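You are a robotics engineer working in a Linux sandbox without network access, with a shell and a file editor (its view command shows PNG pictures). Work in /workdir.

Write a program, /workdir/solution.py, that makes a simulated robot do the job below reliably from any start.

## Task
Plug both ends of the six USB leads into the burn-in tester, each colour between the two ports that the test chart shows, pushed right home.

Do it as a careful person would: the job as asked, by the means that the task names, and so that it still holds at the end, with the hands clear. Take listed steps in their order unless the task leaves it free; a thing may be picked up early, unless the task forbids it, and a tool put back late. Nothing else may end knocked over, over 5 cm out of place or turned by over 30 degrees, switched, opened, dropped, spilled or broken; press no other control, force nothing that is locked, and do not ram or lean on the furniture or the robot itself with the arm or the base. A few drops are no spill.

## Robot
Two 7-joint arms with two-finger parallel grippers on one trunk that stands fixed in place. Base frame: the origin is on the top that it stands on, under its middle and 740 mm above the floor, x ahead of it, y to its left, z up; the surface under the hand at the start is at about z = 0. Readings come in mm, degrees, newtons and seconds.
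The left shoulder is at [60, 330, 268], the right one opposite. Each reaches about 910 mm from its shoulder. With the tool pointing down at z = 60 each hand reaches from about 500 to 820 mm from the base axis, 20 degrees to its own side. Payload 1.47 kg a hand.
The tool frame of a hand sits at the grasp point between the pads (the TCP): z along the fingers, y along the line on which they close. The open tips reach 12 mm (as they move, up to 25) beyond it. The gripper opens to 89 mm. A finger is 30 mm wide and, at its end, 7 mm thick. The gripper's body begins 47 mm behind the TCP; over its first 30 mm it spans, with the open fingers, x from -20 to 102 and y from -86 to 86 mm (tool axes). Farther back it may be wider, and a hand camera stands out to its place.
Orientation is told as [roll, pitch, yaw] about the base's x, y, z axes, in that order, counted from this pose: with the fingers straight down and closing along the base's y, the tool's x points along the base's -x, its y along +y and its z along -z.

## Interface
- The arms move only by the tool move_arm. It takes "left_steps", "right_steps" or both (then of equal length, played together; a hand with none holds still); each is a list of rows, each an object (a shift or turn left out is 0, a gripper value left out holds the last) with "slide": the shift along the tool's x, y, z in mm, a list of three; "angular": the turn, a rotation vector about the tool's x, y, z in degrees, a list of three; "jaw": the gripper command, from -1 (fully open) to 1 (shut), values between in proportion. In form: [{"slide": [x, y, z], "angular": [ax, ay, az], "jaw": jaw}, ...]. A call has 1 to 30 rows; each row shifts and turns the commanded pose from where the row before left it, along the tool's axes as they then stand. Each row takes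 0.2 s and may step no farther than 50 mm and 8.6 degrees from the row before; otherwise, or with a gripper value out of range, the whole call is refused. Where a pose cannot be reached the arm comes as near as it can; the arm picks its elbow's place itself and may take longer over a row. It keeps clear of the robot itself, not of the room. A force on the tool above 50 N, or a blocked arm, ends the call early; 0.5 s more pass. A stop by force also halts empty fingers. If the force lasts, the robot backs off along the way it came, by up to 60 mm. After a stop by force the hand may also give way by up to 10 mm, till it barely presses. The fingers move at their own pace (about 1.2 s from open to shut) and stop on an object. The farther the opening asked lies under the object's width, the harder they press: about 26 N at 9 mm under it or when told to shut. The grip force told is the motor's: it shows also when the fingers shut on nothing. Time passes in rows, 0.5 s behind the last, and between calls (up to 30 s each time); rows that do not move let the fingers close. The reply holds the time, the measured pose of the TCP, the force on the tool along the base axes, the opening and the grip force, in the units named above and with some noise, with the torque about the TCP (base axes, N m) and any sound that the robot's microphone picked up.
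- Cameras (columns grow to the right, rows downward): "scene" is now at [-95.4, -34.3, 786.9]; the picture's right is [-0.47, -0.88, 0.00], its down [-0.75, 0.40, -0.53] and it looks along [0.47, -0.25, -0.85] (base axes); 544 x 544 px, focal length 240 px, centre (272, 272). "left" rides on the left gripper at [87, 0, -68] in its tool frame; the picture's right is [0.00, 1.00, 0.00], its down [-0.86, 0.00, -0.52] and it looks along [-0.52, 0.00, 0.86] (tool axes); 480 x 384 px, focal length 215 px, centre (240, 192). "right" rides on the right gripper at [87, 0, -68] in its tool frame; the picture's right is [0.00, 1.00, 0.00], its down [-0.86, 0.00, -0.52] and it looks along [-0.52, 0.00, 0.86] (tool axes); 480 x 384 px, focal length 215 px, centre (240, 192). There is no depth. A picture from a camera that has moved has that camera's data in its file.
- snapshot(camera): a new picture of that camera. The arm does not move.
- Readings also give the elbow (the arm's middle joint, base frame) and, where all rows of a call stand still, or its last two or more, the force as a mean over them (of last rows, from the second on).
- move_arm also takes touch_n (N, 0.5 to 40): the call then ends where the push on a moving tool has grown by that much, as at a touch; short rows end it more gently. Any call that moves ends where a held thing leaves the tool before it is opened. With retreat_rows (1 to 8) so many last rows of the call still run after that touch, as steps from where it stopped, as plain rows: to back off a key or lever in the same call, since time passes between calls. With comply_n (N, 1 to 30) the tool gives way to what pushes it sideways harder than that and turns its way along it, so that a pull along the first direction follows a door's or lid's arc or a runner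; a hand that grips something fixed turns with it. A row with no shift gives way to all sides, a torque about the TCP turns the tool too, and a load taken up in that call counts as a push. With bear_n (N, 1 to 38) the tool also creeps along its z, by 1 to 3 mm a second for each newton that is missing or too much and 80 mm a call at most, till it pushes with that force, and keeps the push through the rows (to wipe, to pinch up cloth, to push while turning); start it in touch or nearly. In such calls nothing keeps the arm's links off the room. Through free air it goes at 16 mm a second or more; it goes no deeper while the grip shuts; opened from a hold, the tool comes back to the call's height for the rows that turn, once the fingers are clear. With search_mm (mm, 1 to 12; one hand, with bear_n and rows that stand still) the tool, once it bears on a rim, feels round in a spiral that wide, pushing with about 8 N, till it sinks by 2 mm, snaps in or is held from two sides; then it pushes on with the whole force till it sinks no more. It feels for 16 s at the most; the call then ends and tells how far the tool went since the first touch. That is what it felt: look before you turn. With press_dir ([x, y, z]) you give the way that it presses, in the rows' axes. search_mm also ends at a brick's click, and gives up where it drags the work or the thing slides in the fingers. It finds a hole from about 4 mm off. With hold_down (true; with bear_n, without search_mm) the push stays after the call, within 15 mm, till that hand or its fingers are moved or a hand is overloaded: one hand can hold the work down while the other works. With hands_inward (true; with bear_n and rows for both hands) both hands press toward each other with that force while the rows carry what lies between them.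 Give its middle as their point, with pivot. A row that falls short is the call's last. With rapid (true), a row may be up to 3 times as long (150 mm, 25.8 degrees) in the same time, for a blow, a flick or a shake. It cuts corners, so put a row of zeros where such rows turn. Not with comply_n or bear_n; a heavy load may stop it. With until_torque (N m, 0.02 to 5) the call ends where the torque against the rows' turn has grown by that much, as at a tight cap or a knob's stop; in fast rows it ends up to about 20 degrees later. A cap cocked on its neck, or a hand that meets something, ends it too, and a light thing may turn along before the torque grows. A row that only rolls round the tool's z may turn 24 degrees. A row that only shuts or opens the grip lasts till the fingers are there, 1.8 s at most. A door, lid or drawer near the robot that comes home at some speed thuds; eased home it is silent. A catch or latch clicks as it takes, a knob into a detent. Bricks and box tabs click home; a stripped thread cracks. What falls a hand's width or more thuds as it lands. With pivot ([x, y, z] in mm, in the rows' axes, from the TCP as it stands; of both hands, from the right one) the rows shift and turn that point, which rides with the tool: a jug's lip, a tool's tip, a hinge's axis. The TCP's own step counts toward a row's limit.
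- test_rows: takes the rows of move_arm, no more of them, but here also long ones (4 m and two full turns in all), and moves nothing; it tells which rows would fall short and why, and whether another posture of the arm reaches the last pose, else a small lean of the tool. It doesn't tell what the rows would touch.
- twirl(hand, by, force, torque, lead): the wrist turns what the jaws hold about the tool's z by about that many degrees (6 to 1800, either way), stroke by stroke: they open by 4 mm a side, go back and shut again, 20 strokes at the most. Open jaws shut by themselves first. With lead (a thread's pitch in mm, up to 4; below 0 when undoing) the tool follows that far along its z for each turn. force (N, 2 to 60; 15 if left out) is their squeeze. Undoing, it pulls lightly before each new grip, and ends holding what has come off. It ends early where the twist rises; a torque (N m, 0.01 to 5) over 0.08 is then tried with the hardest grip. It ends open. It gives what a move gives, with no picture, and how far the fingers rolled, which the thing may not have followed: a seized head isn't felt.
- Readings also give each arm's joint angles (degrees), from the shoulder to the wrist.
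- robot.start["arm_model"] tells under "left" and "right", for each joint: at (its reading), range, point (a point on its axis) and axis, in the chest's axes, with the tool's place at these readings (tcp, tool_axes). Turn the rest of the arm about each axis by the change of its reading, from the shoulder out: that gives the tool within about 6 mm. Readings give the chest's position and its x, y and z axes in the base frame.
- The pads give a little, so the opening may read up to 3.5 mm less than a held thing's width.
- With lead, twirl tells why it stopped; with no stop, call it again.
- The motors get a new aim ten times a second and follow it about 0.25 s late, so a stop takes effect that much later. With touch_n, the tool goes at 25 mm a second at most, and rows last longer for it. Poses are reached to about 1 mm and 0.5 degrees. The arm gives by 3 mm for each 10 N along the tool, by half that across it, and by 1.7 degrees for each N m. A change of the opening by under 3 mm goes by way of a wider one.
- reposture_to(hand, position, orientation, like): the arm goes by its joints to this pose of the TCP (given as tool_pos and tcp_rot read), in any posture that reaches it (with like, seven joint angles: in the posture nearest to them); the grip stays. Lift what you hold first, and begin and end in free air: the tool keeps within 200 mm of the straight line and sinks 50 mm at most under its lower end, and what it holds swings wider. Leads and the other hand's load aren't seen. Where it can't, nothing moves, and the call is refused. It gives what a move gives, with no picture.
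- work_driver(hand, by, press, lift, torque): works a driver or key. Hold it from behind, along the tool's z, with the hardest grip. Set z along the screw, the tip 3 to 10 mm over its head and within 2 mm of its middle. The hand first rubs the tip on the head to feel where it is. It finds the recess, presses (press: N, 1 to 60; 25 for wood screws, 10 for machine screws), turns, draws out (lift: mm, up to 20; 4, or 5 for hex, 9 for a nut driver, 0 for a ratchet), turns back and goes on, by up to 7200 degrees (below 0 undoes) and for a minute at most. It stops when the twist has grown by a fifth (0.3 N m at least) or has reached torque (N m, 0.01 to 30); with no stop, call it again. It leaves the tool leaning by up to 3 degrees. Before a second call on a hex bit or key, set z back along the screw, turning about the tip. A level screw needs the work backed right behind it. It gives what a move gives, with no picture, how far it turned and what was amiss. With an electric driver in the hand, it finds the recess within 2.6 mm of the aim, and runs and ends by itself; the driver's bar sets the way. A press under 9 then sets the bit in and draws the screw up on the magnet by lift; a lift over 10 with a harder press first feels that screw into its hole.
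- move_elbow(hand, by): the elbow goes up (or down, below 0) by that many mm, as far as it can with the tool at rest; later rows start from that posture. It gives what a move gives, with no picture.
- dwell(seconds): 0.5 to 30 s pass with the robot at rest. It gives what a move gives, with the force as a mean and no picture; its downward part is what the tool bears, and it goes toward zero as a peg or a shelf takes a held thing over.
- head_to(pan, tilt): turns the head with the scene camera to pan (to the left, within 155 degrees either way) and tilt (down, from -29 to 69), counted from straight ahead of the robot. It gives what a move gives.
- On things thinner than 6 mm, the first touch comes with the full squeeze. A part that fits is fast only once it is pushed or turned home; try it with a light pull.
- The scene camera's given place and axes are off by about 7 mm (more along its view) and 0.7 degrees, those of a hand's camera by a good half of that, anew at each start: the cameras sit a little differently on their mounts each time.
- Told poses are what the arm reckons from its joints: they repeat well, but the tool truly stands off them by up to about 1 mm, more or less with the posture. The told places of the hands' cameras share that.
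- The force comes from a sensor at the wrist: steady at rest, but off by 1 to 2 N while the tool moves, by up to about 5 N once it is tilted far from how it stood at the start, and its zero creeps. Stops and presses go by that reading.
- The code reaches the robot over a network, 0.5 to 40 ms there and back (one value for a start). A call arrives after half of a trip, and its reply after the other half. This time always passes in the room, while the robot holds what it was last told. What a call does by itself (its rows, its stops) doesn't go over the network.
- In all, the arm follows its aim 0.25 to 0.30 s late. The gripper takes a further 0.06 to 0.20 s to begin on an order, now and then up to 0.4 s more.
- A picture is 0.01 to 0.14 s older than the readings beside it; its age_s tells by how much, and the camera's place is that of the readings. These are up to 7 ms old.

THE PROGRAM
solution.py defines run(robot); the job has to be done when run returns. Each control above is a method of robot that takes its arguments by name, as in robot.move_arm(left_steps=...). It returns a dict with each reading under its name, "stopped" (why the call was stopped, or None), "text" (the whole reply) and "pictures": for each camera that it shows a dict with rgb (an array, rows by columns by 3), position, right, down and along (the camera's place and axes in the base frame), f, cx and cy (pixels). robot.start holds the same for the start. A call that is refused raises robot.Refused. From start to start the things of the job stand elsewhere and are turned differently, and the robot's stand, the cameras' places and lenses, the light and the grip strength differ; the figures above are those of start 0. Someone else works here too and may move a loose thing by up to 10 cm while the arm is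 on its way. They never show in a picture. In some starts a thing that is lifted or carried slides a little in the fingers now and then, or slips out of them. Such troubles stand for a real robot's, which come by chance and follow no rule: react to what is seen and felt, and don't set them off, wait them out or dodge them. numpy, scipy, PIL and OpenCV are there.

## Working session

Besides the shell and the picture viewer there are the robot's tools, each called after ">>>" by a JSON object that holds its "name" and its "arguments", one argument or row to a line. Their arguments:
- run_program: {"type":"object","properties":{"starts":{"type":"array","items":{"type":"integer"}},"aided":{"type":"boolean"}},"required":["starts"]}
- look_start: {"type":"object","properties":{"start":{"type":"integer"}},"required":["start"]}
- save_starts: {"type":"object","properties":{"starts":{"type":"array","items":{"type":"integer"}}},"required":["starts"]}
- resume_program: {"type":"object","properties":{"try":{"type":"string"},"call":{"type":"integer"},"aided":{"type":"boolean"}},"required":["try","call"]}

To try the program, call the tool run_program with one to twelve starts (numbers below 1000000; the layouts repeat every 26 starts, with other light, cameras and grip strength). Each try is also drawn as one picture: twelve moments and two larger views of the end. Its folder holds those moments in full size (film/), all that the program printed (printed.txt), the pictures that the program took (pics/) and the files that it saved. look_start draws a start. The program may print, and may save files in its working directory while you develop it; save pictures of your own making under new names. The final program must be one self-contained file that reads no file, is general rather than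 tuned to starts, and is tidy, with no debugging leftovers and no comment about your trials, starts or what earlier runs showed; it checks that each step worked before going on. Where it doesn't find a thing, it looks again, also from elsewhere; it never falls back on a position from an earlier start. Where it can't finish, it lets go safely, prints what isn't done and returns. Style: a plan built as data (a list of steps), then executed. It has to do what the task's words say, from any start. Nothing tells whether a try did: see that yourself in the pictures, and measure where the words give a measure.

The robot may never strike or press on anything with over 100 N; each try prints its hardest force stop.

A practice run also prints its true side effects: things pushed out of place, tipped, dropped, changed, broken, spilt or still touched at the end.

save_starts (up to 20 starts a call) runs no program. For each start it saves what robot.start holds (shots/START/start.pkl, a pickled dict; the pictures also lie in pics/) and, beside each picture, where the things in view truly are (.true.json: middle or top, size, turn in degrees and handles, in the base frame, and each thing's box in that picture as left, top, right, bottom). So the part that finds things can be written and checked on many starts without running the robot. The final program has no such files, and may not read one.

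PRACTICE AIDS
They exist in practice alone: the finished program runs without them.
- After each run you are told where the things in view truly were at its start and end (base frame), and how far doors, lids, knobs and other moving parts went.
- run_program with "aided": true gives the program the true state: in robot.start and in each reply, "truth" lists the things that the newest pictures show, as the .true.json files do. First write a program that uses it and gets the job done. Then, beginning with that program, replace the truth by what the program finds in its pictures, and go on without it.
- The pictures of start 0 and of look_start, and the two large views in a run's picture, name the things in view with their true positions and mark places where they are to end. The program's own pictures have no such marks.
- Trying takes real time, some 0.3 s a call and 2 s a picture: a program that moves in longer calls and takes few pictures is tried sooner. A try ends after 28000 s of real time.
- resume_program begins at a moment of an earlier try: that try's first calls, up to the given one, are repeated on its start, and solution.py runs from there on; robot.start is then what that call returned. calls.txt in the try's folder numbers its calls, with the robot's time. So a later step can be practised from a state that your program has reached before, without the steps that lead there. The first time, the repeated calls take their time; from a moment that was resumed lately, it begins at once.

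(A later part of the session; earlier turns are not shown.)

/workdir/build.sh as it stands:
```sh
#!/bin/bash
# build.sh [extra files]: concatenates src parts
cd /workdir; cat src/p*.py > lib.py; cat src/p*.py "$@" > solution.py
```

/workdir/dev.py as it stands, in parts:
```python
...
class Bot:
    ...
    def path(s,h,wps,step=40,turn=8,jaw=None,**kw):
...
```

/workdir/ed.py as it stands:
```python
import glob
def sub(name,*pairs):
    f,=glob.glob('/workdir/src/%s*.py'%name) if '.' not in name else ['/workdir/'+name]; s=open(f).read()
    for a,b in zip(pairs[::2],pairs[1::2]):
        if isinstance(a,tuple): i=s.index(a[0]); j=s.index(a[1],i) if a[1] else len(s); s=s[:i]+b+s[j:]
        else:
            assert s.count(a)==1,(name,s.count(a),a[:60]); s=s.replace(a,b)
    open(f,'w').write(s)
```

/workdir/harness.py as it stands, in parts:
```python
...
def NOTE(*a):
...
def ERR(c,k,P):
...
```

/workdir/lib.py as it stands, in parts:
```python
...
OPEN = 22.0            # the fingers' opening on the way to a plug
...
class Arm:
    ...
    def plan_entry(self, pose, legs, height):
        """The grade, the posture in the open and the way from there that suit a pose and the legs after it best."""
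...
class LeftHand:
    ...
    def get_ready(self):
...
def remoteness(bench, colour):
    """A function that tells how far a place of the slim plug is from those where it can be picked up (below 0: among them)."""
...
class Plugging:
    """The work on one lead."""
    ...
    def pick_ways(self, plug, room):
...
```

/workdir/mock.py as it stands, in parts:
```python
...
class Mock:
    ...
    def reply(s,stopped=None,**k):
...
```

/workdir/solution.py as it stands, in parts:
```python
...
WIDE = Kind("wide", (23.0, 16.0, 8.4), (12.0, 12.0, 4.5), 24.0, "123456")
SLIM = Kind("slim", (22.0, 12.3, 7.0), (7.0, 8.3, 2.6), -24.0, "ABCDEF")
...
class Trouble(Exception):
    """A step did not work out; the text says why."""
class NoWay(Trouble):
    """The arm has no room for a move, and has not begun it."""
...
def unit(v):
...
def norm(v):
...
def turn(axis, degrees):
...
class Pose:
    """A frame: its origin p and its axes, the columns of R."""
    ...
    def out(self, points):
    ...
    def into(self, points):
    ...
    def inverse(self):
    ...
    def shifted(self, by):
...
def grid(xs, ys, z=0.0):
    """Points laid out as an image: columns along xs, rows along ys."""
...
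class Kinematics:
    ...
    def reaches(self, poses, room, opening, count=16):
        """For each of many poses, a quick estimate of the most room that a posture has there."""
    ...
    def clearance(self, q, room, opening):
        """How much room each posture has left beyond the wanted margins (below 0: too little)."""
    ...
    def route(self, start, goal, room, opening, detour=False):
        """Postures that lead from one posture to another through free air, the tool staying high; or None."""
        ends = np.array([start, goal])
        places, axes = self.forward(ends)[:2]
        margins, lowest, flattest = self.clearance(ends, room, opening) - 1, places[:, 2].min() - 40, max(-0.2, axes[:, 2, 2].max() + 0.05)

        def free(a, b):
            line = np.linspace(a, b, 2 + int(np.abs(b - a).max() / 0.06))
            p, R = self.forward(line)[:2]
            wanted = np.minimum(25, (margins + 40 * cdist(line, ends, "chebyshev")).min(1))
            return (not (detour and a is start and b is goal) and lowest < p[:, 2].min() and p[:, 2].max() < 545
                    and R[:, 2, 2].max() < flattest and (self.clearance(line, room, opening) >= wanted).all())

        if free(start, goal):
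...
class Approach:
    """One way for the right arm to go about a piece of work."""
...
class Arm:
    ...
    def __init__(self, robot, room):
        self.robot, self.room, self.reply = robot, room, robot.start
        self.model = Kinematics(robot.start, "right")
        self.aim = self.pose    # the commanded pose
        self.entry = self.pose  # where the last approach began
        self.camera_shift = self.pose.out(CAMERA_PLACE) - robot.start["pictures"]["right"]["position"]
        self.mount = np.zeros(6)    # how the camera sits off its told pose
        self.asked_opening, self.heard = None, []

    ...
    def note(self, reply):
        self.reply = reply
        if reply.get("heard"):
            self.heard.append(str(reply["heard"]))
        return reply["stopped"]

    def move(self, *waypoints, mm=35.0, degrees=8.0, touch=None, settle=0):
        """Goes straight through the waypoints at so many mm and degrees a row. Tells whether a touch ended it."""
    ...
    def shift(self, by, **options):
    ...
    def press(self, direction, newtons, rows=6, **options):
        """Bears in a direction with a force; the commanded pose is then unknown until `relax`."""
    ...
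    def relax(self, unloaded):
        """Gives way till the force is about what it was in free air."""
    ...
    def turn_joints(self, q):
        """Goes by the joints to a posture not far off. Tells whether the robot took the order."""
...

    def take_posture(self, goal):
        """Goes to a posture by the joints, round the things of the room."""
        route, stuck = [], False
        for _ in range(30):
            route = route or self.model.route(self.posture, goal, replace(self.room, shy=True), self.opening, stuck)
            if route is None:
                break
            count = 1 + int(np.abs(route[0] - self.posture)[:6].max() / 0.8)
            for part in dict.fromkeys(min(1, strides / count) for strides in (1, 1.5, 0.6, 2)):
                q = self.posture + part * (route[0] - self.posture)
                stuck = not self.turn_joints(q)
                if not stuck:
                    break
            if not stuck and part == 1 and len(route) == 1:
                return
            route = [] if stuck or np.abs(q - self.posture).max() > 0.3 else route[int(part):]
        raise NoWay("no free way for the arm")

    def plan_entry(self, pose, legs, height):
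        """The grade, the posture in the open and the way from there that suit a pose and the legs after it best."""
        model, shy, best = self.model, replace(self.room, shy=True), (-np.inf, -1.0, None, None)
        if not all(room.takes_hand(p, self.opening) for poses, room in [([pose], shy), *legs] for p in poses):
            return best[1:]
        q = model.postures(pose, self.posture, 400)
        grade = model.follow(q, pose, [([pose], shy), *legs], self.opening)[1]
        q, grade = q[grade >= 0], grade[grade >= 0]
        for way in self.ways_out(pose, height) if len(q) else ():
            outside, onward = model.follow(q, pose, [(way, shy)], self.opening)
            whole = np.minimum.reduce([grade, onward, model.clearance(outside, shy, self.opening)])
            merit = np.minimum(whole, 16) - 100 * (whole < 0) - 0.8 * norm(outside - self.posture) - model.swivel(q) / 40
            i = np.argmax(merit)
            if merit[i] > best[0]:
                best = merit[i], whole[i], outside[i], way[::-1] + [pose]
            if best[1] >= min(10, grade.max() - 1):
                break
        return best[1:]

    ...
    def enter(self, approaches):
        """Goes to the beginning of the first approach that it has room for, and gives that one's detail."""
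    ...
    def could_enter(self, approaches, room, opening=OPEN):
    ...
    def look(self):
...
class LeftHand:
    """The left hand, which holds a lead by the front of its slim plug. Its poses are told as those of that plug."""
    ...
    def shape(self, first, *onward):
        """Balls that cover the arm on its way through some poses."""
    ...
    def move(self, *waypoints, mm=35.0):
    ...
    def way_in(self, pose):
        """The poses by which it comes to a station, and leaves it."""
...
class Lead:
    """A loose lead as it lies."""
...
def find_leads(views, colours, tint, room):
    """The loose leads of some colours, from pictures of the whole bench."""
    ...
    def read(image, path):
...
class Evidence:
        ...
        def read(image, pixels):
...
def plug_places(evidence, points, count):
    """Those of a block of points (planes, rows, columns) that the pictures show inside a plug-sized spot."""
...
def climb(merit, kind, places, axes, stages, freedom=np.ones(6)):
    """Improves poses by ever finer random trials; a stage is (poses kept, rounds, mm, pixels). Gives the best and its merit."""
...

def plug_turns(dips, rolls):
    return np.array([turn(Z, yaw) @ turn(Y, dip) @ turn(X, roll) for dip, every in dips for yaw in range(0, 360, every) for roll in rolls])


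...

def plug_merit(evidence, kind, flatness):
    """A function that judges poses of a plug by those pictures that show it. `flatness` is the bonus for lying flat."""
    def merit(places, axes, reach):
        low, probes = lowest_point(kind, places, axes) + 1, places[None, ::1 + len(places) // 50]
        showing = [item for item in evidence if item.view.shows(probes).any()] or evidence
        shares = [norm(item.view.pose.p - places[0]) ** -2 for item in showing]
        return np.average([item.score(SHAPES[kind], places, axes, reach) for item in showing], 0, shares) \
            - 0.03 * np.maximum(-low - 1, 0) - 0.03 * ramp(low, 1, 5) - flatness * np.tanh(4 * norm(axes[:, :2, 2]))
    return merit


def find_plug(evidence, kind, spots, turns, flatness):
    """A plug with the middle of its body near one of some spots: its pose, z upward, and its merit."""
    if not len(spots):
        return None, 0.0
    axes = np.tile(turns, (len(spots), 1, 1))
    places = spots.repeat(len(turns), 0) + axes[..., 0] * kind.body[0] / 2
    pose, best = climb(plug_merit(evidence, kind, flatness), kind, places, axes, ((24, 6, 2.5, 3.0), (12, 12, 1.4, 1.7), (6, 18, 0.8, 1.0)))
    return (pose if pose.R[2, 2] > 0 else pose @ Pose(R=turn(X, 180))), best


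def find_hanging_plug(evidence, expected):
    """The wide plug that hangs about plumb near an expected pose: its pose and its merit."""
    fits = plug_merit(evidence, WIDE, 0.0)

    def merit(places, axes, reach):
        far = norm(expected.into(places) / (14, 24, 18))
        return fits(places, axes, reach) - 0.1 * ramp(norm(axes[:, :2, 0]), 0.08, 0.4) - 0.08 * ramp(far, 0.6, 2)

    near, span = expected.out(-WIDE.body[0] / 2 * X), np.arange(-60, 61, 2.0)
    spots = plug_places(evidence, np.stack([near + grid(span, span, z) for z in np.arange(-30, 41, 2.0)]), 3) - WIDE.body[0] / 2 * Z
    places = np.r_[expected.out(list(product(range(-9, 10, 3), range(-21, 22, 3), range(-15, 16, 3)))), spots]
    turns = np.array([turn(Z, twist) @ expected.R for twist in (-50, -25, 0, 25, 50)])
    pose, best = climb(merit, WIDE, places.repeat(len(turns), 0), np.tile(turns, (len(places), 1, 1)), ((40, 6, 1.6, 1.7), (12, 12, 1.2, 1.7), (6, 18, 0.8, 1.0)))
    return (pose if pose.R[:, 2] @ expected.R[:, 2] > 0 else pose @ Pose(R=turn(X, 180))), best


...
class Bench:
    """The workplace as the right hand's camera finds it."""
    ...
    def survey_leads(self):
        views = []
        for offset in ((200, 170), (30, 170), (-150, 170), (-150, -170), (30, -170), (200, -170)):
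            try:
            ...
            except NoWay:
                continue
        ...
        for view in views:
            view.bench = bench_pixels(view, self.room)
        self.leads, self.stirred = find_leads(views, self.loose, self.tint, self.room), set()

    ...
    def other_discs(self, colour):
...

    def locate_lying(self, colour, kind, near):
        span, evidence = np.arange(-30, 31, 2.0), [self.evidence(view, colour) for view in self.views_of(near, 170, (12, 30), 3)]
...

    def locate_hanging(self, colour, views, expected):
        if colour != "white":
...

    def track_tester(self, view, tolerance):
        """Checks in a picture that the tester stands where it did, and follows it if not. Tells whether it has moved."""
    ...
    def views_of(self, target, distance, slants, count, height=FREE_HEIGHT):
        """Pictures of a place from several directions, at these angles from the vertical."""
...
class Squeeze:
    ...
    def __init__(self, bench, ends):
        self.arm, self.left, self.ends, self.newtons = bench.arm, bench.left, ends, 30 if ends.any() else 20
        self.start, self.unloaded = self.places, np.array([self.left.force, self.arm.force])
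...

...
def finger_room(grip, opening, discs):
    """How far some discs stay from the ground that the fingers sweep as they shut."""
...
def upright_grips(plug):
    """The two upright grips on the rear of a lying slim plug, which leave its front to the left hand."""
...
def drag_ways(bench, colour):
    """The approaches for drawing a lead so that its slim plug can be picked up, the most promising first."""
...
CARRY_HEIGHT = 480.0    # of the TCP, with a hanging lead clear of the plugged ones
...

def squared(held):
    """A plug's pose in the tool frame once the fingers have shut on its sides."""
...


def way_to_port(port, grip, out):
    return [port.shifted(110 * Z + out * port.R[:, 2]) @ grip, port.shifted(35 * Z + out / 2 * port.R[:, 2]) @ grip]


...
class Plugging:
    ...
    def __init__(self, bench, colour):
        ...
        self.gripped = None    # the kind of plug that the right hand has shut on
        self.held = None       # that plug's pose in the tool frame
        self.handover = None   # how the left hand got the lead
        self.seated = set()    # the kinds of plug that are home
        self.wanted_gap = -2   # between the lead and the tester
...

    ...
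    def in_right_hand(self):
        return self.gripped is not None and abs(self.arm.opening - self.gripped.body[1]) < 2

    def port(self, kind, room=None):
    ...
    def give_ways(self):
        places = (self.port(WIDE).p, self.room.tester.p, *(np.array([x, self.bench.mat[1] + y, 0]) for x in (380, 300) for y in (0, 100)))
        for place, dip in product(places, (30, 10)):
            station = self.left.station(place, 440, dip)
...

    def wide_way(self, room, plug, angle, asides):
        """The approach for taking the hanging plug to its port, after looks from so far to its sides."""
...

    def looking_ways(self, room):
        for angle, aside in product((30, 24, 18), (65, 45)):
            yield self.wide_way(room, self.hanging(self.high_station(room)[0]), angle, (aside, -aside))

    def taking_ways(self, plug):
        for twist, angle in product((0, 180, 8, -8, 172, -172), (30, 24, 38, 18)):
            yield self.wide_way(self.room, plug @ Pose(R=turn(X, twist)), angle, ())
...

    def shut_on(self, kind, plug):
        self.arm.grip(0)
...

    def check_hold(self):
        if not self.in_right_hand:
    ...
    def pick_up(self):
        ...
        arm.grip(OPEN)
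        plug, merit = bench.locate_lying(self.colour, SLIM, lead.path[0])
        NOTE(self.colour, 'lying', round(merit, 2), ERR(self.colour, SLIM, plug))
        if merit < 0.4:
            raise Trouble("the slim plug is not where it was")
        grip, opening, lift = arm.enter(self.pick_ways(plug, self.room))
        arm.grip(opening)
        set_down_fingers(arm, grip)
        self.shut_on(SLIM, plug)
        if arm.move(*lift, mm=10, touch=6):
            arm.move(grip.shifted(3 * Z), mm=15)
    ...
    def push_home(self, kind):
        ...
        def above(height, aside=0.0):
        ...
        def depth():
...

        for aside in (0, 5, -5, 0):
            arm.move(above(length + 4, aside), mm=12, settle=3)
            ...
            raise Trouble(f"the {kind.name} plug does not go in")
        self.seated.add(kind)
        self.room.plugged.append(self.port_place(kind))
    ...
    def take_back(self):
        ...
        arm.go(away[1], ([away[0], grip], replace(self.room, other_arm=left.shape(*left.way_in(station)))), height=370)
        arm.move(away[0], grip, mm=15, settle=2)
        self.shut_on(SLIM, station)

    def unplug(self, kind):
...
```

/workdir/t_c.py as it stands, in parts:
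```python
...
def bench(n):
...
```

View /workdir/tmp/a.png

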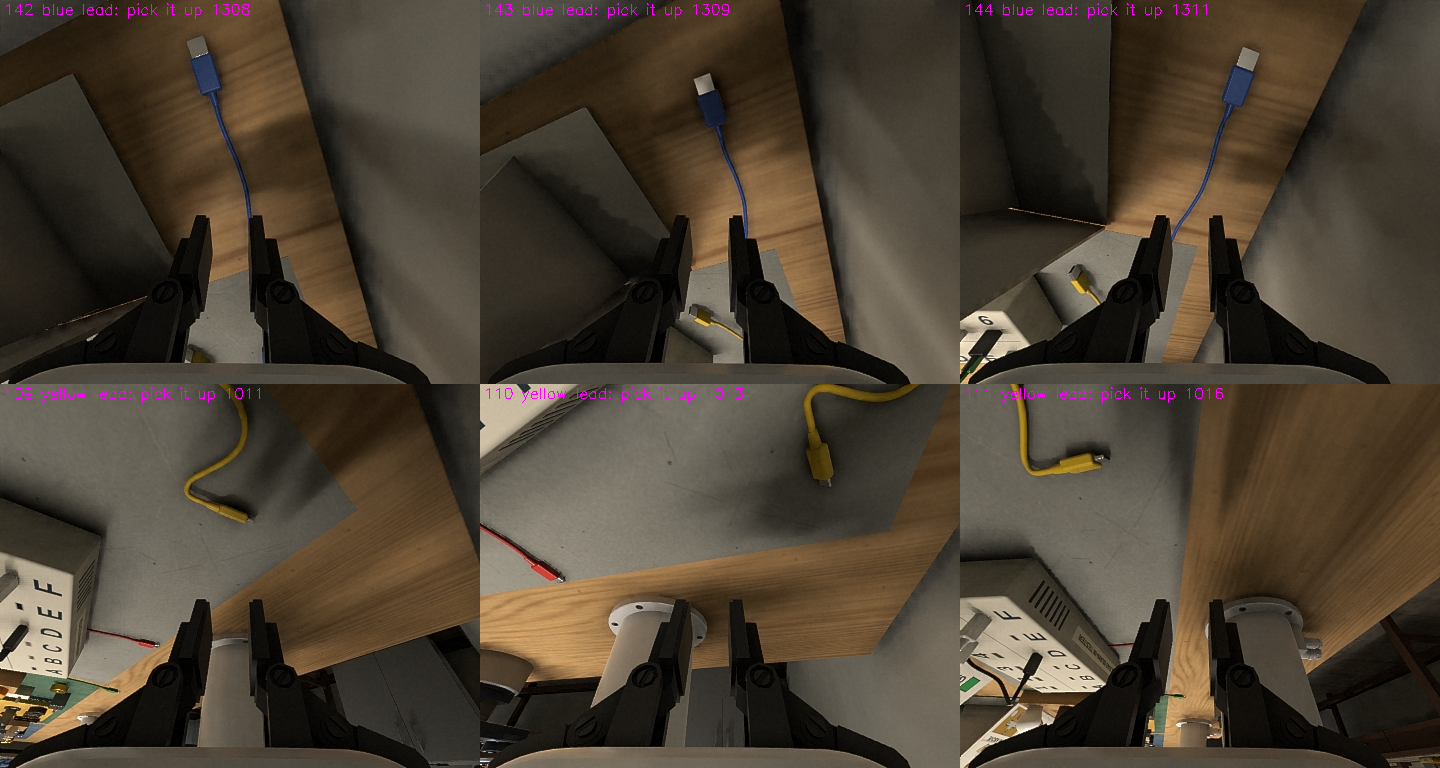

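```bash
cd /workdir && sed -n 1,187p src/p6a_leads.py; cat t_mock.py; cat why.py
```

```text
# ---------------------------------------------------------------- seeing the leads

def ramp(x, low, high):
    return np.clip((x - low) / (high - low), 0, 1)


def camera_tint(views, mat):
    """The colour cast of a camera, from the grey mat."""
    points = mat + grid(np.arange(-160, 161, 8.0), np.arange(-270, 271, 8.0))
    rgb = np.concatenate([view.sample(points)[view.shows(points)] for view in views]) + 1
    return np.median(rgb / rgb[:, 1:2], axis=0).astype(np.float32)


def bench_pixels(view, room):
    """1 where a picture shows the bench's top, 0 where the hand, the tester, the chart or the wall is before it."""
    rays = view.ray(grid(np.arange(view.rgb.shape[1]), np.arange(view.rgb.shape[0]))[..., :2]).astype(np.float32)
    hidden = (rays[..., 2] > -0.1) | (view.pose.p[1] - rays[..., 1] * view.pose.p[2] / np.minimum(rays[..., 2], -0.1) < room.wall_y + 8)
    for pose, low, high in ((room.tester, (-121.5, -61.5, -50), (121.5, 61.5, 1)), (room.chart, (-213, -4, -3), (213, 310, 1))):
        origin, local = pose.into(view.pose.p), rays @ pose.R + 1e-9
        a, b = (low - origin) / local, (high - origin) / local
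        hidden |= np.maximum(np.minimum(a, b).max(2), 0) < np.maximum(a, b).min(2)
    return view.free * ~hidden


def likeness(view, colour, tint, size):
    """How much each pixel looks like a lead of that colour, 0 to 1; `size` pixels is about a plug's length."""
    rgb = cv2.GaussianBlur(view.rgb, (0, 0), 0.6)
    rgb = rgb / (1 + (tint - 1) * ramp(rgb.min(2, keepdims=True), 250, 215))
    r, g, b = np.moveaxis(rgb / (rgb.max(2, keepdims=True) + 8), -1, 0)
    if colour == "red":
        like = ramp(r - g - 0.7 * np.abs(g - b), 0.14, 0.42)
    elif colour == "yellow":
        like = ramp(np.minimum(g - b - 1.3 * (r - g), 2 * (r - g) + 0.3), 0.04, 0.26) * ramp(r - b, 0.15, 0.35)
    elif colour == "green":
        like = ramp(g - np.maximum(r, b) - 0.4 * np.maximum(b - r, 0), 0.06, 0.24)
    elif colour == "blue":
        like = ramp(b - np.maximum(r, g), 0.03, 0.3)
    else:
        light, square = rgb[..., 1] + 4, np.ones((int(size), int(size)))
        wipe, stricter = (cv2.MORPH_OPEN, np.maximum) if colour == "white" else (cv2.MORPH_CLOSE, np.minimum)
        filled = light[tuple(ndimage.distance_transform_edt(view.bench == 0, None, False, True))]
        usual = cv2.medianBlur(np.minimum(filled, 255).astype(np.uint8), 2 * int(size) + 1) + 0.5
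        ground = np.where(view.bench > 0, stricter(usual, cv2.morphologyEx(filled, wipe, square)), cv2.morphologyEx(light, wipe, square))
        tinted = np.maximum.reduce([r - b, 2 * (b - r), 2 * (g - r), 1.5 * (r - g)])
        like = ramp(tinted, 0.45, 0.22) * ramp(light / ground, *((1.08, 1.4) if colour == "white" else (0.9, 0.62)))
    return (like * view.free).astype(np.float32)


def paleness(view, tint):
    """Where a white thing might be; lit from the side, it is as grey as the wall."""
    rgb = cv2.GaussianBlur(view.rgb, (0, 0), 0.6) / tint + 1
    return np.float32(0.4 * ramp(rgb.min(2) / rgb.max(2), 0.55, 0.7) * ramp(rgb[..., 1] / np.median(rgb[..., 1]), 0.6, 0.85) * view.free)


LEAD_POINTS = 69    # about 4 mm apart
END = {SLIM: 0, WIDE: LEAD_POINTS - 1}


@dataclass
class Lead:
    """A loose lead as it lies."""
    path: np.ndarray     # from the middle of the slim plug's body to that of the wide one's
    shown: np.ndarray    # how well its colour shows along the path

    def plug(self, kind):
        """A plug's rough pose."""
        path = self.path if kind is SLIM else self.path[::-1]
        return Pose(path[0], turn(Z, heading(path[0] - path[6]))) @ Pose(kind.body[0] / 2 * X)

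    def discs(self):
        """Rows of centre and radius of discs that cover it."""
        rows = [np.c_[self.path, np.full(LEAD_POINTS, CABLE_RADIUS)]]
        for kind in (SLIM, WIDE):
            radius = kind.body[1] / 2
            rows += [[np.r_[self.plug(kind).out(x * X), radius]] for x in np.linspace(4 - kind.body[0], kind.shell[0] - 5, 5)]
        return np.concatenate(rows)

    def gap_to(self, tester):
        """How far it stays from the tester's outline; below 0 it lies under it."""
        return box_distance(tester.into(self.path)[:, :2], -TESTER_SIZE[:2] / 2, TESTER_SIZE[:2] / 2).min()

    def lies_under(self, other):
        near = cdist(self.path, other.path) < 5
        return bool(near.any() and self.shown[near.any(1)].min() / np.median(self.shown + 0.05)
                    < other.shown[near.any(0)].min() / np.median(other.shown + 0.05))

    def dragged(self, index, shift):
        """How it comes to lie when one of its points is drawn along: stiff near the fingers, trailing beyond."""
        path, stiff = self.path + shift, 11
        for tail in (np.arange(index - stiff, -1, -1), np.arange(index + stiff, LEAD_POINTS)):
            if len(tail) > 3:
                knee = path[tail[0]]
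                link = path[tail[-1]] - knee
                before = wrap(heading(link) - heading(-shift))
                after = 2 * np.degrees(np.arctan(np.tan(np.radians(before) / 2) * np.exp(-norm(shift) / (norm(link) + 30))))
                path[tail] = knee + (path[tail] - knee) @ turn(Z, np.clip(after - before, -50, 50)).T
        return Lead(path, self.shown)


def plug_pattern(kind, angle, step):
    """Weights that answer to a plug lying flat with that heading, and not to a mere cable or patch."""
    x, y, _ = np.moveaxis(grid(*[np.arange(-36, 36.1, step)] * 2) @ turn(Z, angle), -1, 0)
    length, width, _ = np.array(kind.body) / 2
    body = np.maximum(np.abs(x) - length, np.abs(y) - width)
    tail = np.maximum(np.abs(x + length + 9) - 9, np.abs(y) - 2.5)
    inside = ramp(body, 1, -1) + ramp(tail, 1, -1) * ramp(body, -1, 1)
    around = ramp(np.minimum(body, tail - 1), 1, 3) * ramp(np.minimum(body, tail), 9, 7) * (np.abs(y) > 4)
    return (inside / inside.sum() - around / around.sum()).astype(np.float32)


def lead_trails(like, filled, seen, points):
    """Ways from a plug along a cable to a plug in a map of a colour's likeness, with their merits, the best first.

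    A way may run on where nothing is seen. `filled` is the map that plugs are looked for in.
    """
    step, (rows, columns) = points[0, 1, 0] - points[0, 0, 0], like.shape
    plug = np.max([cv2.filter2D(filled, -1, plug_pattern(kind, angle, step)) for kind in END for angle in range(0, 360, 15)], 0).ravel()
    cost = np.where(seen, 1.1 - np.minimum(2 * like, 0.8 + 0.2 * like), 0.4).ravel()
    index, hops = np.arange(like.size).reshape(like.shape)[2:-2, 2:-2].ravel(), []
    for down, right in ((0, 1), (1, 0), (1, 1), (1, -1), (1, 2), (1, -2), (2, 1), (2, -1)):
        other = index + down * columns + right
        hops.append((np.hypot(down, right) * step * (cost[index] + cost[other]) / 2, index, other))
    weights, first, second = map(np.concatenate, zip(*hops))
    graph, flat = sparse.csr_matrix((weights, (first, second)), (like.size, like.size)), points.reshape(-1, 3)
    peaks = np.flatnonzero((plug == ndimage.maximum_filter(plug.reshape(rows, columns), 15).ravel()) & (plug > 0.25))
    found = []
    for start in peaks[np.argsort(-plug[peaks])][:6]:
        spent, before = dijkstra(graph, False, start, True, limit=160)
        before = np.where(before < 0, np.arange(like.size), before)
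        length, back = norm(flat - flat[before]), before
        for _ in range(9):
            length, back = length + length[back], back[back]
        merit = plug[start] + np.where(seen.ravel(), plug, 0.1) - spent / 130 - np.maximum(np.abs(length - 272) - 12, 0) / 60
        trail = [int(np.argmax(merit))]
        while trail[-1] != start:
            trail.append(before[trail[-1]])
        found.append((merit.max(), flat[trail]))
    return sorted(found, key=lambda pair: -pair[0])


def evened(path):
    """A way of grid points made smooth, with evenly spaced points."""
    path = ndimage.gaussian_filter1d(np.pad(path, ((8, 8), (0, 0)), "reflect", reflect_type="odd"), 2, axis=0)[8:-8]
    along = np.r_[0, np.cumsum(norm(np.diff(path, axis=0)))]
    return np.column_stack([np.interp(np.linspace(0, along[-1], LEAD_POINTS), along, values) for values in path.T])


def fit_ends(evidence, path):
    """Fits the slim plug to a way's start and the wide one to its end. Gives the way between them and their merit."""
    rough, merits = Lead(evened(path), None), 0.0
    for kind in END:
        start = rough.plug(kind)
        places = start.out(grid(np.arange(-10, 17, 2.0), (-2, 0, 2)).reshape(-1, 3))
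        pose, merit = climb(plug_merit(evidence, kind, 0.1), kind, places, np.tile(start.R, (len(places), 1, 1)), ((3, 8, 1.4, 1.7), (2, 8, 0.8, 1.0)))
        middle, rear = pose.out(np.outer((-0.5, -1), kind.body[0] * X)) * (1, 1, 0) + path[0] * Z
        if merit > 0.35:
            path = np.r_[np.linspace(middle, rear, 6), path[np.argmin(norm(path[:30] - rear)) + 2:]]
        path, merits = path[::-1], merits + max(merit, 0.2)
    return evened(path), merits


def find_leads(views, colours, tint, room):
    """The loose leads of some colours, from pictures of the whole bench."""
    points = grid(np.arange(-30, room.mat[0] + 340, 2.0), np.arange(room.wall_y, room.mat[1] + 397, 2.0), 4.0)
    weights = [(view.sample(points, view.bench) > 0.99) * (300 / norm(points - view.pose.p)) ** 6 for view in views]
    shaded = box_distance(room.tester.into(points)[..., :2], -TESTER_SIZE[:2] / 2, TESTER_SIZE[:2] / 2) < 18
    total, leads = sum(weights), {}

    def read(image, path):
        return ndimage.map_coordinates(image, (path - points[0, 0]).T[1::-1] / 2, order=1)

    for colour in colours:
        evidence = [Evidence(view, likeness(view, colour, tint, 22)) for view in views]
        like = filled = np.float32(sum(weight * item.view.sample(points, item.like) for item, weight in zip(evidence, weights)) / (total + 1e-3))
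        if colour == "black":    # the glossy top of a black plug looks grey
            filled = np.where(shaded, 0.6 * like, cv2.morphologyEx(like, cv2.MORPH_CLOSE, cv2.getStructuringElement(cv2.MORPH_ELLIPSE, (11, 11))))
        trails, bulk, found = lead_trails(like, filled, total > 0.01, points), cv2.GaussianBlur(filled, (0, 0), 4), []
        for i, (merit, trail) in enumerate(trails):
            if merit > max(0, trails[0][0] - 0.5) and all(cdist(trail[[0, -1]], other[[0, -1]]).min(1).max() > 8 for _, other in trails[:i]):
                for path, fit in (fit_ends(evidence, trail), fit_ends(evidence, trail[::-1])):
                    found.append((merit + 2 * fit + read(bulk, path[[0, -1]]) @ (-0.5, 0.5), path))
        if found:
            path = max(found, key=lambda pair: pair[0])[1]
            leads[colour] = Lead(path, read(like, path))
    return leads


import sys,os,io,contextlib,traceback,time,pickle
import solution as S, numpy as np, mock
def one(n):
    D=pickle.load(open('tmp/layout%d.pkl'%n,'rb')); tester=S.Pose(*D['tester']); chart=S.Pose(*D['chart']); B=[]
    R=mock.Mock(S,pickle.load(open('shots/%d/start.pkl'%n,'rb')))
    init=S.Bench.__init__; S.Bench.__init__=lambda b,r:(init(b,r),B.append(b),b.leads.update({c:S.Lead(*p) for c,p in D['paths'].items()}))[0]
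    S.search_tester=lambda *a:(B[0].room.tester or tester,1); S.fit_tester=lambda v,t,m=None:(t,m,99); S.find_chart=lambda *a:(chart,1); S.camera_tint=lambda *a:np.ones(3)
    S.read_chart=lambda *a:{(c,k):k.labels.index(l) for k,ls in ((S.WIDE,'123456'),(S.SLIM,'CAEBFD')) for c,l in zip(S.COLOURS,ls)}
    S.find_leads=lambda *a:dict(B[0].leads); S.bench_pixels=lambda *a:0; S.Arm.look=S._look; S.NOTE=lambda *a:0
    S.match_marks=lambda *a:(np.zeros((0,3)),np.zeros((0,2)))
    S.Bench.locate_lying=lambda b,c,k,*a:(b.leads[c].plug(k),1); S.Bench.locate_hanging=lambda b,c,v,e:(e,1)
    R.held=lambda h:0 if 'tester' in S.TAG[0] else 7 if h=='left' else 16 if 'wide' in S.TAG[0] else 12.3
    def wrap(o,name,f):
        g=getattr(o,name)
        def h(*a,**k): r=g(*a,**k); f(r,*a); return r
        setattr(o,name,h)
    def entered(r,*a):
        t=S.TAG[0]; c=t[:3]
        if 'reach' in t: g,sh,op,af=r; print(c+':drag(i%d,tilt%d,%d,%d)'%(S.norm(B[0].leads[t.split()[0]].path-g.out((0,0,25))).argmin(),np.degrees(np.arccos(-g.R[2,2]*.99999)),*sh[:2]),end=' ')
        elif 'slim plug back' in t and not os.environ.get('A'): print(c,end=' ')
        elif 'slim plug back' in t: print(c+':a%d%s'%(round(-np.degrees(np.arcsin(r.R[2,2]))),'' if r.R[2,0]<0 else 'F'),end=' ')
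    wrap(S.Arm,'enter',entered); S.NOTE=lambda *a:a[0]=='slide' and print(S.TAG[0][:3]+':%s(%d,%d)%s'%('TILT' if a[2].any() else 'SLIDE',*a[1][:2],'/'.join(map(str,a[3]))),end=' ')
    S.MOST_SETBACKS=int(os.environ.get('MS',2)); wrap(S.Plugging,'note_setback',lambda r,w,t:setattr(w,'setbacks',w.setbacks+2))
    if os.environ.get("WHY"): import why; why.hook(S,os.environ["WHY"])
    o=io.StringIO(); t=time.time(); os.makedirs('/tmp/m%d'%n,exist_ok=True); os.chdir('/tmp/m%d'%n); open('trace.txt','w')
    with contextlib.redirect_stdout(o):
        try: S.run(R)
        except Exception: print("CRASH",S.TAG[0],traceback.format_exc()[-int(os.environ.get("TB",300)):])
    return '%d [cpu %.0f t %.0f gap %.0f] '%(n,time.time()-t,R.t,R.gap)+o.getvalue().strip()
from multiprocessing import Pool
for o in Pool(2,maxtasksperchild=1).imap(one,[int(a) for a in sys.argv[1:]] or [n for n in range(26) if n!=17]): print(o,flush=True)
import numpy as np
def terms(S,K,q,room,opening):
    import inspect,textwrap
    if not hasattr(S,'_cl'):
        src=textwrap.dedent(inspect.getsource(S.Kinematics.clearance)).replace('return np.minimum.reduce([d.min(1) for d in found])','return found').replace('def clearance','def _cl'); exec(src,S.__dict__)
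    F=S._cl(K,q,room,opening); names=['room','floor','column','self','pole','polefoot','other']
    M=np.array([d.min(1) for d in F]); return M.min(0),['%s%d'%(names[k],F[k][i].argmin()) for i,k in enumerate(M.argmin(0))]
def why(S,arm,pose,legs):
    K=arm.model; q=K.postures(pose,arm.posture,400); start=pose
    if not len(q): return 'no posture at %s'%pose.p
    g=np.full(len(q),99.); w=['']*len(q)
    for li,(ps,room) in enumerate([([pose],S.replace(arm.room,shy=True)),*legs]):
        for start in S.subdivide(start,ps,30,8):
            q1,miss=K.solve(q,start,2); c,nm=terms(S,K,q1,room,arm.opening); sl=np.degrees(np.minimum(q1-K.limits[0],K.limits[1]-q1))
            for v,n in ((30-15*miss,['miss']*len(q)),(38-np.degrees(np.abs(q1-q).max(1)),['jump']*len(q)),(sl.min(1)-4,['J%d'%(j+1) for j in sl.argmin(1)]),(c,nm)):
                for i in np.flatnonzero(v<g): g[i]=v[i]; w[i]='%s leg%d %s q%s'%(n[i],li,start.p.round(),np.degrees(q1[i]).round())
            q=q1
    out={}
    for i in np.argsort(-g): out.setdefault(w[i].split()[0],'%.0f %s'%(g[i],w[i]))
    import re
    return re.sub(r'\. *| +',' ',' | '.join(list(out.values())[:2]))
def hook(S,key=' '):
    if hasattr(S,'_go'): return
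    S._go=S.Arm.go
    def go(arm,pose,*legs,**k):
        try: return S._go(arm,pose,*legs,**k)
        except S.NoWay as e:
            if key in S.TAG[0]: print('   WHY',S.TAG[0],e,why(S,arm,pose,legs))
            raise
    S.Arm.go=go
    ce=S.Arm.could_enter
    def could(arm,ways,room):
        ways=list(ways); ok=ce(arm,ways,room)
        if not ok and key in S.TAG[0]:
            t=S.copy(arm); t.room=room; print('\n  CANNOT',len(ways),room.tester.p[:2].round())
            for w in ways[:9]: print('    ',why(S,t,w.pose,w.legs))
        return ok
    S.Arm.could_enter=could
```

```bash
cd /workdir && export OMP_NUM_THREADS=1 OPENBLAS_NUM_THREADS=1 && cat > e1.py <<'E'
from ed import sub
sub('p3', ('    def take_posture', '    def plan_entry'), '''    def take_posture(self, goal):
        """Goes to a posture by the joints, round the things of the room. With a load, the robot takes only short strides."""
        route, stuck = [], False
        for _ in range(50):
            route = route or self.model.route(self.posture, goal, replace(self.room, shy=True), self.opening, stuck)
            if route is None:
                break
            far = np.abs(route[0] - self.posture)
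            for count in sorted({1 + int(far[:6].max() / 0.8), *(1 + int(far.max() / stride) for stride in (0.8, 0.5, 0.3, 0.15))}):
                q = self.posture + (route[0] - self.posture) / count
                stuck = not self.turn_joints(q)
                if not stuck:
                    break
            if not stuck and count == len(route) == 1:
                return
            route = [] if stuck or np.abs(q - self.posture).max() > 0.3 else route[count == 1:]
        raise NoWay("no free way for the arm")

''')
sub('p2', '''        margins, lowest, flattest = self.clearance(ends, room, opening) - 1, places[:, 2].min() - 40, max(-0.2, axes[:, 2, 2].max() + 0.05)
''', '''        margins, flattest = self.clearance(ends, room, opening) - 1, max(-0.2, axes[:, 2, 2].max() + 0.1)
        lowest, highest = places[:, 2].min() - 40, max(545, places[:, 2].max() + 5)
''', 'p[:, 2].max() < 545', 'p[:, 2].max() < highest')
sub('p8a', 'ends, 30 if ends.any() else 20', 'ends, 26')
sub('p8c', ('def squared(held)', 'def way_to_port'), '''def squared(held, edgewise):
    """A plug's pose in the tool frame once the fingers have shut on it. They set right only a slight roll."""
    along = unit(held.R[:, 0] * (1, 0, 1))
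    across = np.sign(held.R[1, 1]) * Y
    square = Pose(held.p * (1, 0, 1), np.column_stack([along, across, np.cross(along, across)]))
    roll = 90 if edgewise else np.degrees(np.arcsin(square.R[:, 2] @ held.R[:, 1]))
    return square @ Pose(R=turn(X, roll * (abs(roll) > 20)))


''',
'''        self.held = None       # that plug's pose in the tool frame
''', '''        self.held = None       # that plug's pose in the tool frame
        self.span = None       # the fingers' opening on it
''',
'abs(self.arm.opening - self.gripped.body[1]) < 2', 'abs(self.arm.opening - self.span) < 2',
('        for place, dip in product(places', '    def wide_way'), '''        for place, dip, twist in product(places, (30, 10), (0, 180)):
            station = self.left.station(place, 440, dip)
            grip = station @ Pose(R=turn(X, twist)) @ self.held.inverse()
            if grip.R[:, 2] @ station.R @ (0, 1, 1) < 0.1:
                away = [grip.shifted(-40 * grip.R[:, 2] - back * station.R[:, 0] * (1, 1, 0)) for back in (0, 90)]
                room = replace(self.room, other_arm=self.left.shape(*self.left.way_in(station)))
                yield Approach(away[0], [([grip, *away], room)], (station, grip, away), CARRY_HEIGHT)

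''',
'product((30, 24, 18), (65, 45))', 'product((30, 24), (65, 45))', '(30, 24, 38, 18))', '(30, 24, 38))',
('    def shut_on', '    def check_hold'), '''    def shut_on(self, kind, plug, any_roll=False):
        opening, (_, width, thickness) = self.arm.grip(0), kind.body
        if not (thickness - 0.8 if any_roll else width - 2) < opening < width + 2.5:
            raise Trouble(f"the fingers missed the {kind.name} plug")
        self.gripped, self.span, self.held = kind, opening, squared(self.arm.pose.inverse() @ plug, opening < thickness + 2)

''',
'''        plug, merit = bench.locate_lying(self.colour, SLIM, lead.path[0])
        NOTE(self.colour, 'lying', round(merit, 2), ERR(self.colour, SLIM, plug))
        if merit < 0.4:
            raise Trouble("the slim plug is not where it was")
''', '''        plug = bench.locate_slim(self.colour)
''',
'''        self.shut_on(SLIM, plug)
''', '''        self.shut_on(SLIM, plug, any_roll=True)
''',
'''        arm.move(away[0], grip, mm=15, settle=2)
        self.shut_on(SLIM, station)
''', '''        arm.move(away[0], grip, mm=15, settle=2)
        self.shut_on(SLIM, station, any_roll=True)
''',
('        for aside in (0, 5, -5, 0):', '        self.seated.add(kind)'), '''        for aside in (0, 0) if self.left.holds else (0, 0, 5, -5):
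            arm.move(above(length + 4, aside), mm=12, settle=3)
            if self.bench.track_tester(arm.look(), 1.5):
                arm.move(above(length + 4, aside), mm=12, settle=3)
            self.check_hold()
            unloaded, arm.heard = arm.force, ""
            NOTE(self.colour, 'held', ERR(self.colour, kind, arm.pose @ self.held))
            arm.move(above(length - 6, aside), mm=2, touch=4)
            first = depth()
            entered = depth() > 2.5 or arm.press(-Z, 12, rows=3, search_mm=5)
            if entered and "snap" not in arm.heard:
                arm.press(-Z, 22)
            if "snap" in arm.heard:
                arm.press(-Z, 18, rows=3)
            NOTE(self.colour, kind.name, '%.1f %.1f' % (first, depth()), [arm.heard], self.port(kind).into((arm.pose @ self.held).p)[1:])
            arm.relax(unloaded)
            if "snap" in arm.heard:
                break
            arm.shift(max(depth() + 4, 2) * Z, mm=5)
        else:
            raise Trouble(f"the {kind.name} plug does not go in")
''')
sub('p3', 'self.heard = None, []', 'self.heard = None, ""', '''        if reply.get("heard"):
            self.heard.append(str(reply["heard"]))
''', '''        self.heard += str(reply.get("heard") or "")
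''')
sub('p7', ('    def locate_lying', '    def locate_hanging'), '''    def locate_slim(self, colour):
        """The pose of a loose lead's slim plug, from a close look."""
        lead = self.lead(colour)
        near = lead.path[0]
        evidence = [self.evidence(view, colour) for view in self.views_of(near, 170, (12, 30), 3)]
        self.track_tester(evidence[-1].view, 8)
        for reach in (30, 90):
            span = np.arange(-reach, reach + 1, 2.0)
            points = np.stack([grid(span + near[0], span + near[1], z) for z in np.arange(2, 30, 2.0)])
            plug, merit = find_lying_plug(evidence, SLIM, np.r_[plug_places(evidence, points, 3), [near]])
            other = find_lying_plug(evidence, WIDE, plug.out([-11 * X]))[1]
            NOTE(colour, 'lying', round(merit, 2), round(other, 2), ERR(colour, SLIM, plug), plug.R[2])
            if other > max(0.4, merit + 0.03):
                self.leads[colour] = Lead(lead.path[::-1], lead.shown[::-1])
                raise Trouble("the slim plug is at the other end")
            if merit > 0.4:
                return plug
        raise Trouble("the slim plug is not where it was")

''', 'find_leads(views, self.loose, self.tint, self.room)', 'find_leads(views, self.loose, self.tint, self.room, self.leads)')
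sub('p6a', '''def find_leads(views, colours, tint, room):
    """The loose leads of some colours, from pictures of the whole bench."""''', '''def find_leads(views, colours, tint, room, before):
    """The loose leads of some colours, from pictures of the whole bench. One seen before is unlikely to have swapped ends."""''',
'''                    found.append((merit + 2 * fit + read(bulk, path[[0, -1]]) @ (-0.5, 0.5), path))
''', '''                    kept = colour in before and (path[-1] - path[0]) @ (before[colour].path[-1] - before[colour].path[0]) > 0
                    found.append((merit + 2 * fit + read(bulk, path[[0, -1]]) @ (-0.5, 0.5) + kept, path))
''')
sub('p6b', ('def plug_turns', 'def plug_merit'), '', ('def find_plug(', 'def find_hanging_plug'), '''def find_lying_plug(evidence, kind, spots):
    """A plug with the middle of its body near one of some spots: its pose, z upward, and its merit."""
    turns = [turn(Z, yaw) @ turn(Y, dip) @ turn(X, roll) for dip, every in ((-25, 30), (0, 15), (25, 20), (50, 30))
             for yaw in range(0, 360, every) for roll in (-45, 0, 45, 90)]
    axes = np.tile(turns, (len(spots), 1, 1))
    places = spots.repeat(len(turns), 0) + axes[..., 0] * kind.body[0] / 2
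    pose, best = climb(plug_merit(evidence, kind, 0.1), kind, places, axes, ((24, 6, 2.5, 3.0), (12, 12, 1.4, 1.7), (6, 18, 0.8, 1.0)))
    return (pose if pose.R[2, 2] > 0 else pose @ Pose(R=turn(X, 180))), best


''')
sub('t_mock.py', 'S.Bench.locate_lying=lambda b,c,k,*a:(b.leads[c].plug(k),1)', 'S.Bench.locate_slim=lambda b,c:b.leads[c].plug(S.SLIM)')
E
python e1.py && ./build.sh harness.py && cat mock.py && python -c "
from solution import *
L=LeftHand.GRIP; print(L.R, L.p)"
```

```text
"""Kinematic stand-in for the robot, to try the planning offline."""
import pickle,sys,time,glob,json
import numpy as np
class Refused(Exception): pass
class Mock:
    Refused=Refused
    def __init__(s,S,start):
        s.S=S; s.start=start; s.K={h:S.Kinematics(start,h) for h in('left','right')}; s.q={h:np.radians(start[h+'_joint angles']) for h in s.K}
        s.aim={h:S.read_pose(start,h) for h in s.K}; s.w={h:88.7 for h in s.K}; s.t=0; s.held=lambda h:0; s.rep=0; s.gap=99
    def reply(s,stopped=None,**k):
        d=dict(text='',stopped=stopped,time_s=s.t,**k)
        for h in s.K:
            a=s.S.pose_arguments(s.K[h].pose(s.q[h])); d.update({h+'_tool_pos':np.round(a['position'],1).tolist(),h+'_tcp_rot':np.round(a['orientation'],2).tolist(),h+'_joint angles':np.degrees(s.q[h]).tolist(),h+'_width':s.w[h],h+'_wrist_force':[0,0,0]})
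        return d
    def check(s):
        (a,ra),(b,rb)=[s.K[h].balls(s.q[h][None],s.w[h]) for h in s.K]; D=s.S.cdist(a[0],b[0])-ra[:,None]-rb; D[-12:,-12:]=99
        if D.min()<min(s.gap,0): print('  ARMS TOUCH',round(D.min()),np.unravel_index(D.argmin(),D.shape),s.S.TAG[0])
        s.gap=min(s.gap,D.min())
    def move_arm(s,left_steps=(),right_steps=(),**o):
        S=s.S
        for i in range(max(len(left_steps),len(right_steps))):
            for h,rows in (('left',left_steps),('right',right_steps)):
                if not rows: continue
                r=rows[i]; assert len(rows)<=30 and np.linalg.norm(r.get('slide',0))<=50 and np.linalg.norm(r.get('angular',0))<=8.6
                s.aim[h]=s.aim[h].nudged(np.r_[r.get('slide',[0,0,0]),r.get('angular',[0,0,0])])
                s.q[h]=s.K[h].solve(s.q[h][None],s.aim[h],3)[0][0]
                if 'jaw' in r: s.w[h]=(1-r['jaw'])*44.5; s.w[h]=max(s.w[h],s.held(h)) if r['jaw']>.9 else s.w[h]
            s.t+=.2; s.check()
        s.t+=.5
        return s.reply(**({'heard':'snap'} if 'bear_n' in o else {}))
    def reposture_to(s,hand,position,orientation,like):
        s.aim[hand]=s.S.read_pose({'x_tool_pos':position,'x_tcp_rot':orientation},'x'); q0=s.q[hand]; q1=s.K[hand].solve(np.radians([like]),s.aim[hand],5)[0][0]
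        for k in np.linspace(0,1,8): s.q[hand]=q0+k*(q1-q0); s.check()
        s.t+=2.5; s.rep+=hand=='right'; return s.reply()
    def move_elbow(s,hand,by):
        K=s.K[hand]; print('  elbow',np.degrees(s.q[hand]).round(),K.swivel(s.q[hand][None]).round()); q=s.q[hand].copy(); q[0]=-np.radians(s.S.heading(s.aim[hand].p-K.base)); q[2]=q[4]=0; s.q[hand]=K.solve(q[None],s.aim[hand],9)[0][0]; return s.reply()
    def dwell(s,seconds): s.t+=seconds; return s.reply()
    def snapshot(s,camera):
        p0=s.start['pictures']['right']; M=s.K['right'].pose(s.q['right'])@s.S.read_pose(s.start,'right').inverse()
        return {'pictures':{'right':dict(p0,position=M.out(p0['position']),**{k:M.R@p0[k] for k in('right','down','along')})}}
[[ 1. -0.  0.]
 [ 0. -0.  1.]
 [ 0. -1.  0.]] [ 10.5 -16.7   0. ]
```

```bash
cd /workdir && export OMP_NUM_THREADS=1 OPENBLAS_NUM_THREADS=1 && cat > t_pm.py <<'E'
from t_c import *
import time
b=bench(int(sys.argv[1])); b.left.get_ready(); b.arm.grip(OPEN); w=Plugging(b,'red'); lead=b.leads['red']; b.leads={'red':lead}; b.room.tester=None; print(b.mat)
rem=remoteness(b,'red')
for yaw in (180,140):
  print('yaw',yaw)
  for x in range(100,420,30):
    s='';r=''
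    for y in np.arange(-300,301,30)+b.mat[1]:
        plug=Pose((x,y,3.5),turn(Z,yaw))@Pose(11*X); best=(-9,None)
        for way in w.pick_ways(plug,b.room):
            g,q,_=b.arm.plan_entry(way.pose,way.legs,way.height); best=max(best,(g,q),key=lambda p:p[0])
            if g>=6: break
        s+='.' if best[0]<0 else 'o' if best[0]<6 else 'F' if abs(best[1][4])>1.6 else '#'; r+='#' if rem(np.array([x,y,3.]))<0 else '.'
    print(x,s,r,flush=True)
E
time python t_pm.py 12
```

```text
[ 385.8 -195.2    0. ]
yaw 180
100 .............FF###### .....................
130 ............oFF###### .........##..#######.
160 ............FF####### ........##..########.
190 ...........FFF####### .......##...########.
220 ........ooFFF#######o ...........#########.
250 .ooFFFFFFFFF########o ...##..#############.
280 .#oFFFFFFF##########o ..##################.
310 .###FFFF############. ..##################.
340 .###################. ..################...
370 .###################. ..################...
400 .##################.. ..################...
yaw 140
100 .............oF###### .....................
130 .............FF###### .........##..#######.
160 ............FFF###### ........##..########.
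190 ............FF####### .......##...########.
220 ..........oFF######## ...........#########.
250 .##oFFFFoFFF######### ...##..#############.
280 .#oFFFFFFFF########## ..##################.
310 .####FF#############o ..##################.
340 .###################. ..################...
370 .###################. ..################...
400 .o#################.. ..################...
real	0m48.428s
user	0m48.152s
sys	0m0.204s
```

```bash
cd /workdir && export OMP_NUM_THREADS=1 OPENBLAS_NUM_THREADS=1 && cat > e1.py <<'E'
from ed import sub
sub('p8b', ('def remoteness', 'def drag_ways'), '''def remoteness(bench, colour, failed):
    """A function that tells how far a place of the slim plug is from those where it can be picked up (below 0: among them)."""
    step, others, axes = 25.0, bench.other_discs(colour), bench.leads[colour].plug(SLIM).R
    points = bench.mat + grid(np.arange(-250, 126, step), np.arange(-275, 276, step), 3.0)
    good = (norm(points - bench.arm.model.base) > 205) & (norm(points[:, :, None] - failed).min(2) > 35)
    grips = [grip for point in points[good] for angle in (-20, 20) for grip in upright_grips(Pose(point, axes @ turn(Z, angle)) @ Pose(11 * X))]
    fits = (bench.arm.model.reaches(grips, bench.room, OPEN) > 4) & [finger_room(grip, OPEN, others) > 4 for grip in grips]
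    good[good] = fits.reshape(-1, 2, 2).any(2).all(1)
    good = np.pad(good, 6)
    field = step * (ndimage.distance_transform_edt(~good) - np.minimum(ndimage.distance_transform_edt(good), 1.5) + good - 0.5)
    return lambda place: ndimage.map_coordinates(field, (place - points[0, 0])[1::-1, None] / step + 6, order=1, mode="nearest")[0]


''', 'def drag_ways(bench, colour):', 'def drag_ways(bench, colour, failed):', 'remoteness(bench, colour), [], []', 'remoteness(bench, colour, failed), [], []',
'''def drag(bench, colour):
''', '''def drag(bench, colour, failed):
    """Draws a lead away from some places at which its slim plug could not be picked up."""
''', 'arm.enter(drag_ways(bench, colour))', 'arm.enter(drag_ways(bench, colour, failed))')
sub('p8c', '''        for _ in range(6):
            plug = self.bench.lead(self.colour).plug(SLIM)
            if self.arm.could_enter(self.pick_ways(plug, self.room), self.room):
                return
            drag(self.bench, self.colour)
''', '''        failed = []
        for _ in range(6):
            lead = self.bench.lead(self.colour)
            if self.arm.could_enter(self.pick_ways(lead.plug(SLIM), self.room), self.room):
                return
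            failed.append(lead.path[0])
            drag(self.bench, self.colour, failed)
''')
E
python e1.py && ./build.sh harness.py && cp solution.py /tmp/sol_full.py && (timeout 1500 python t_mock.py > tmp/mock.txt 2>&1 &) ; sleep 5; echo started
```

```text
started
```

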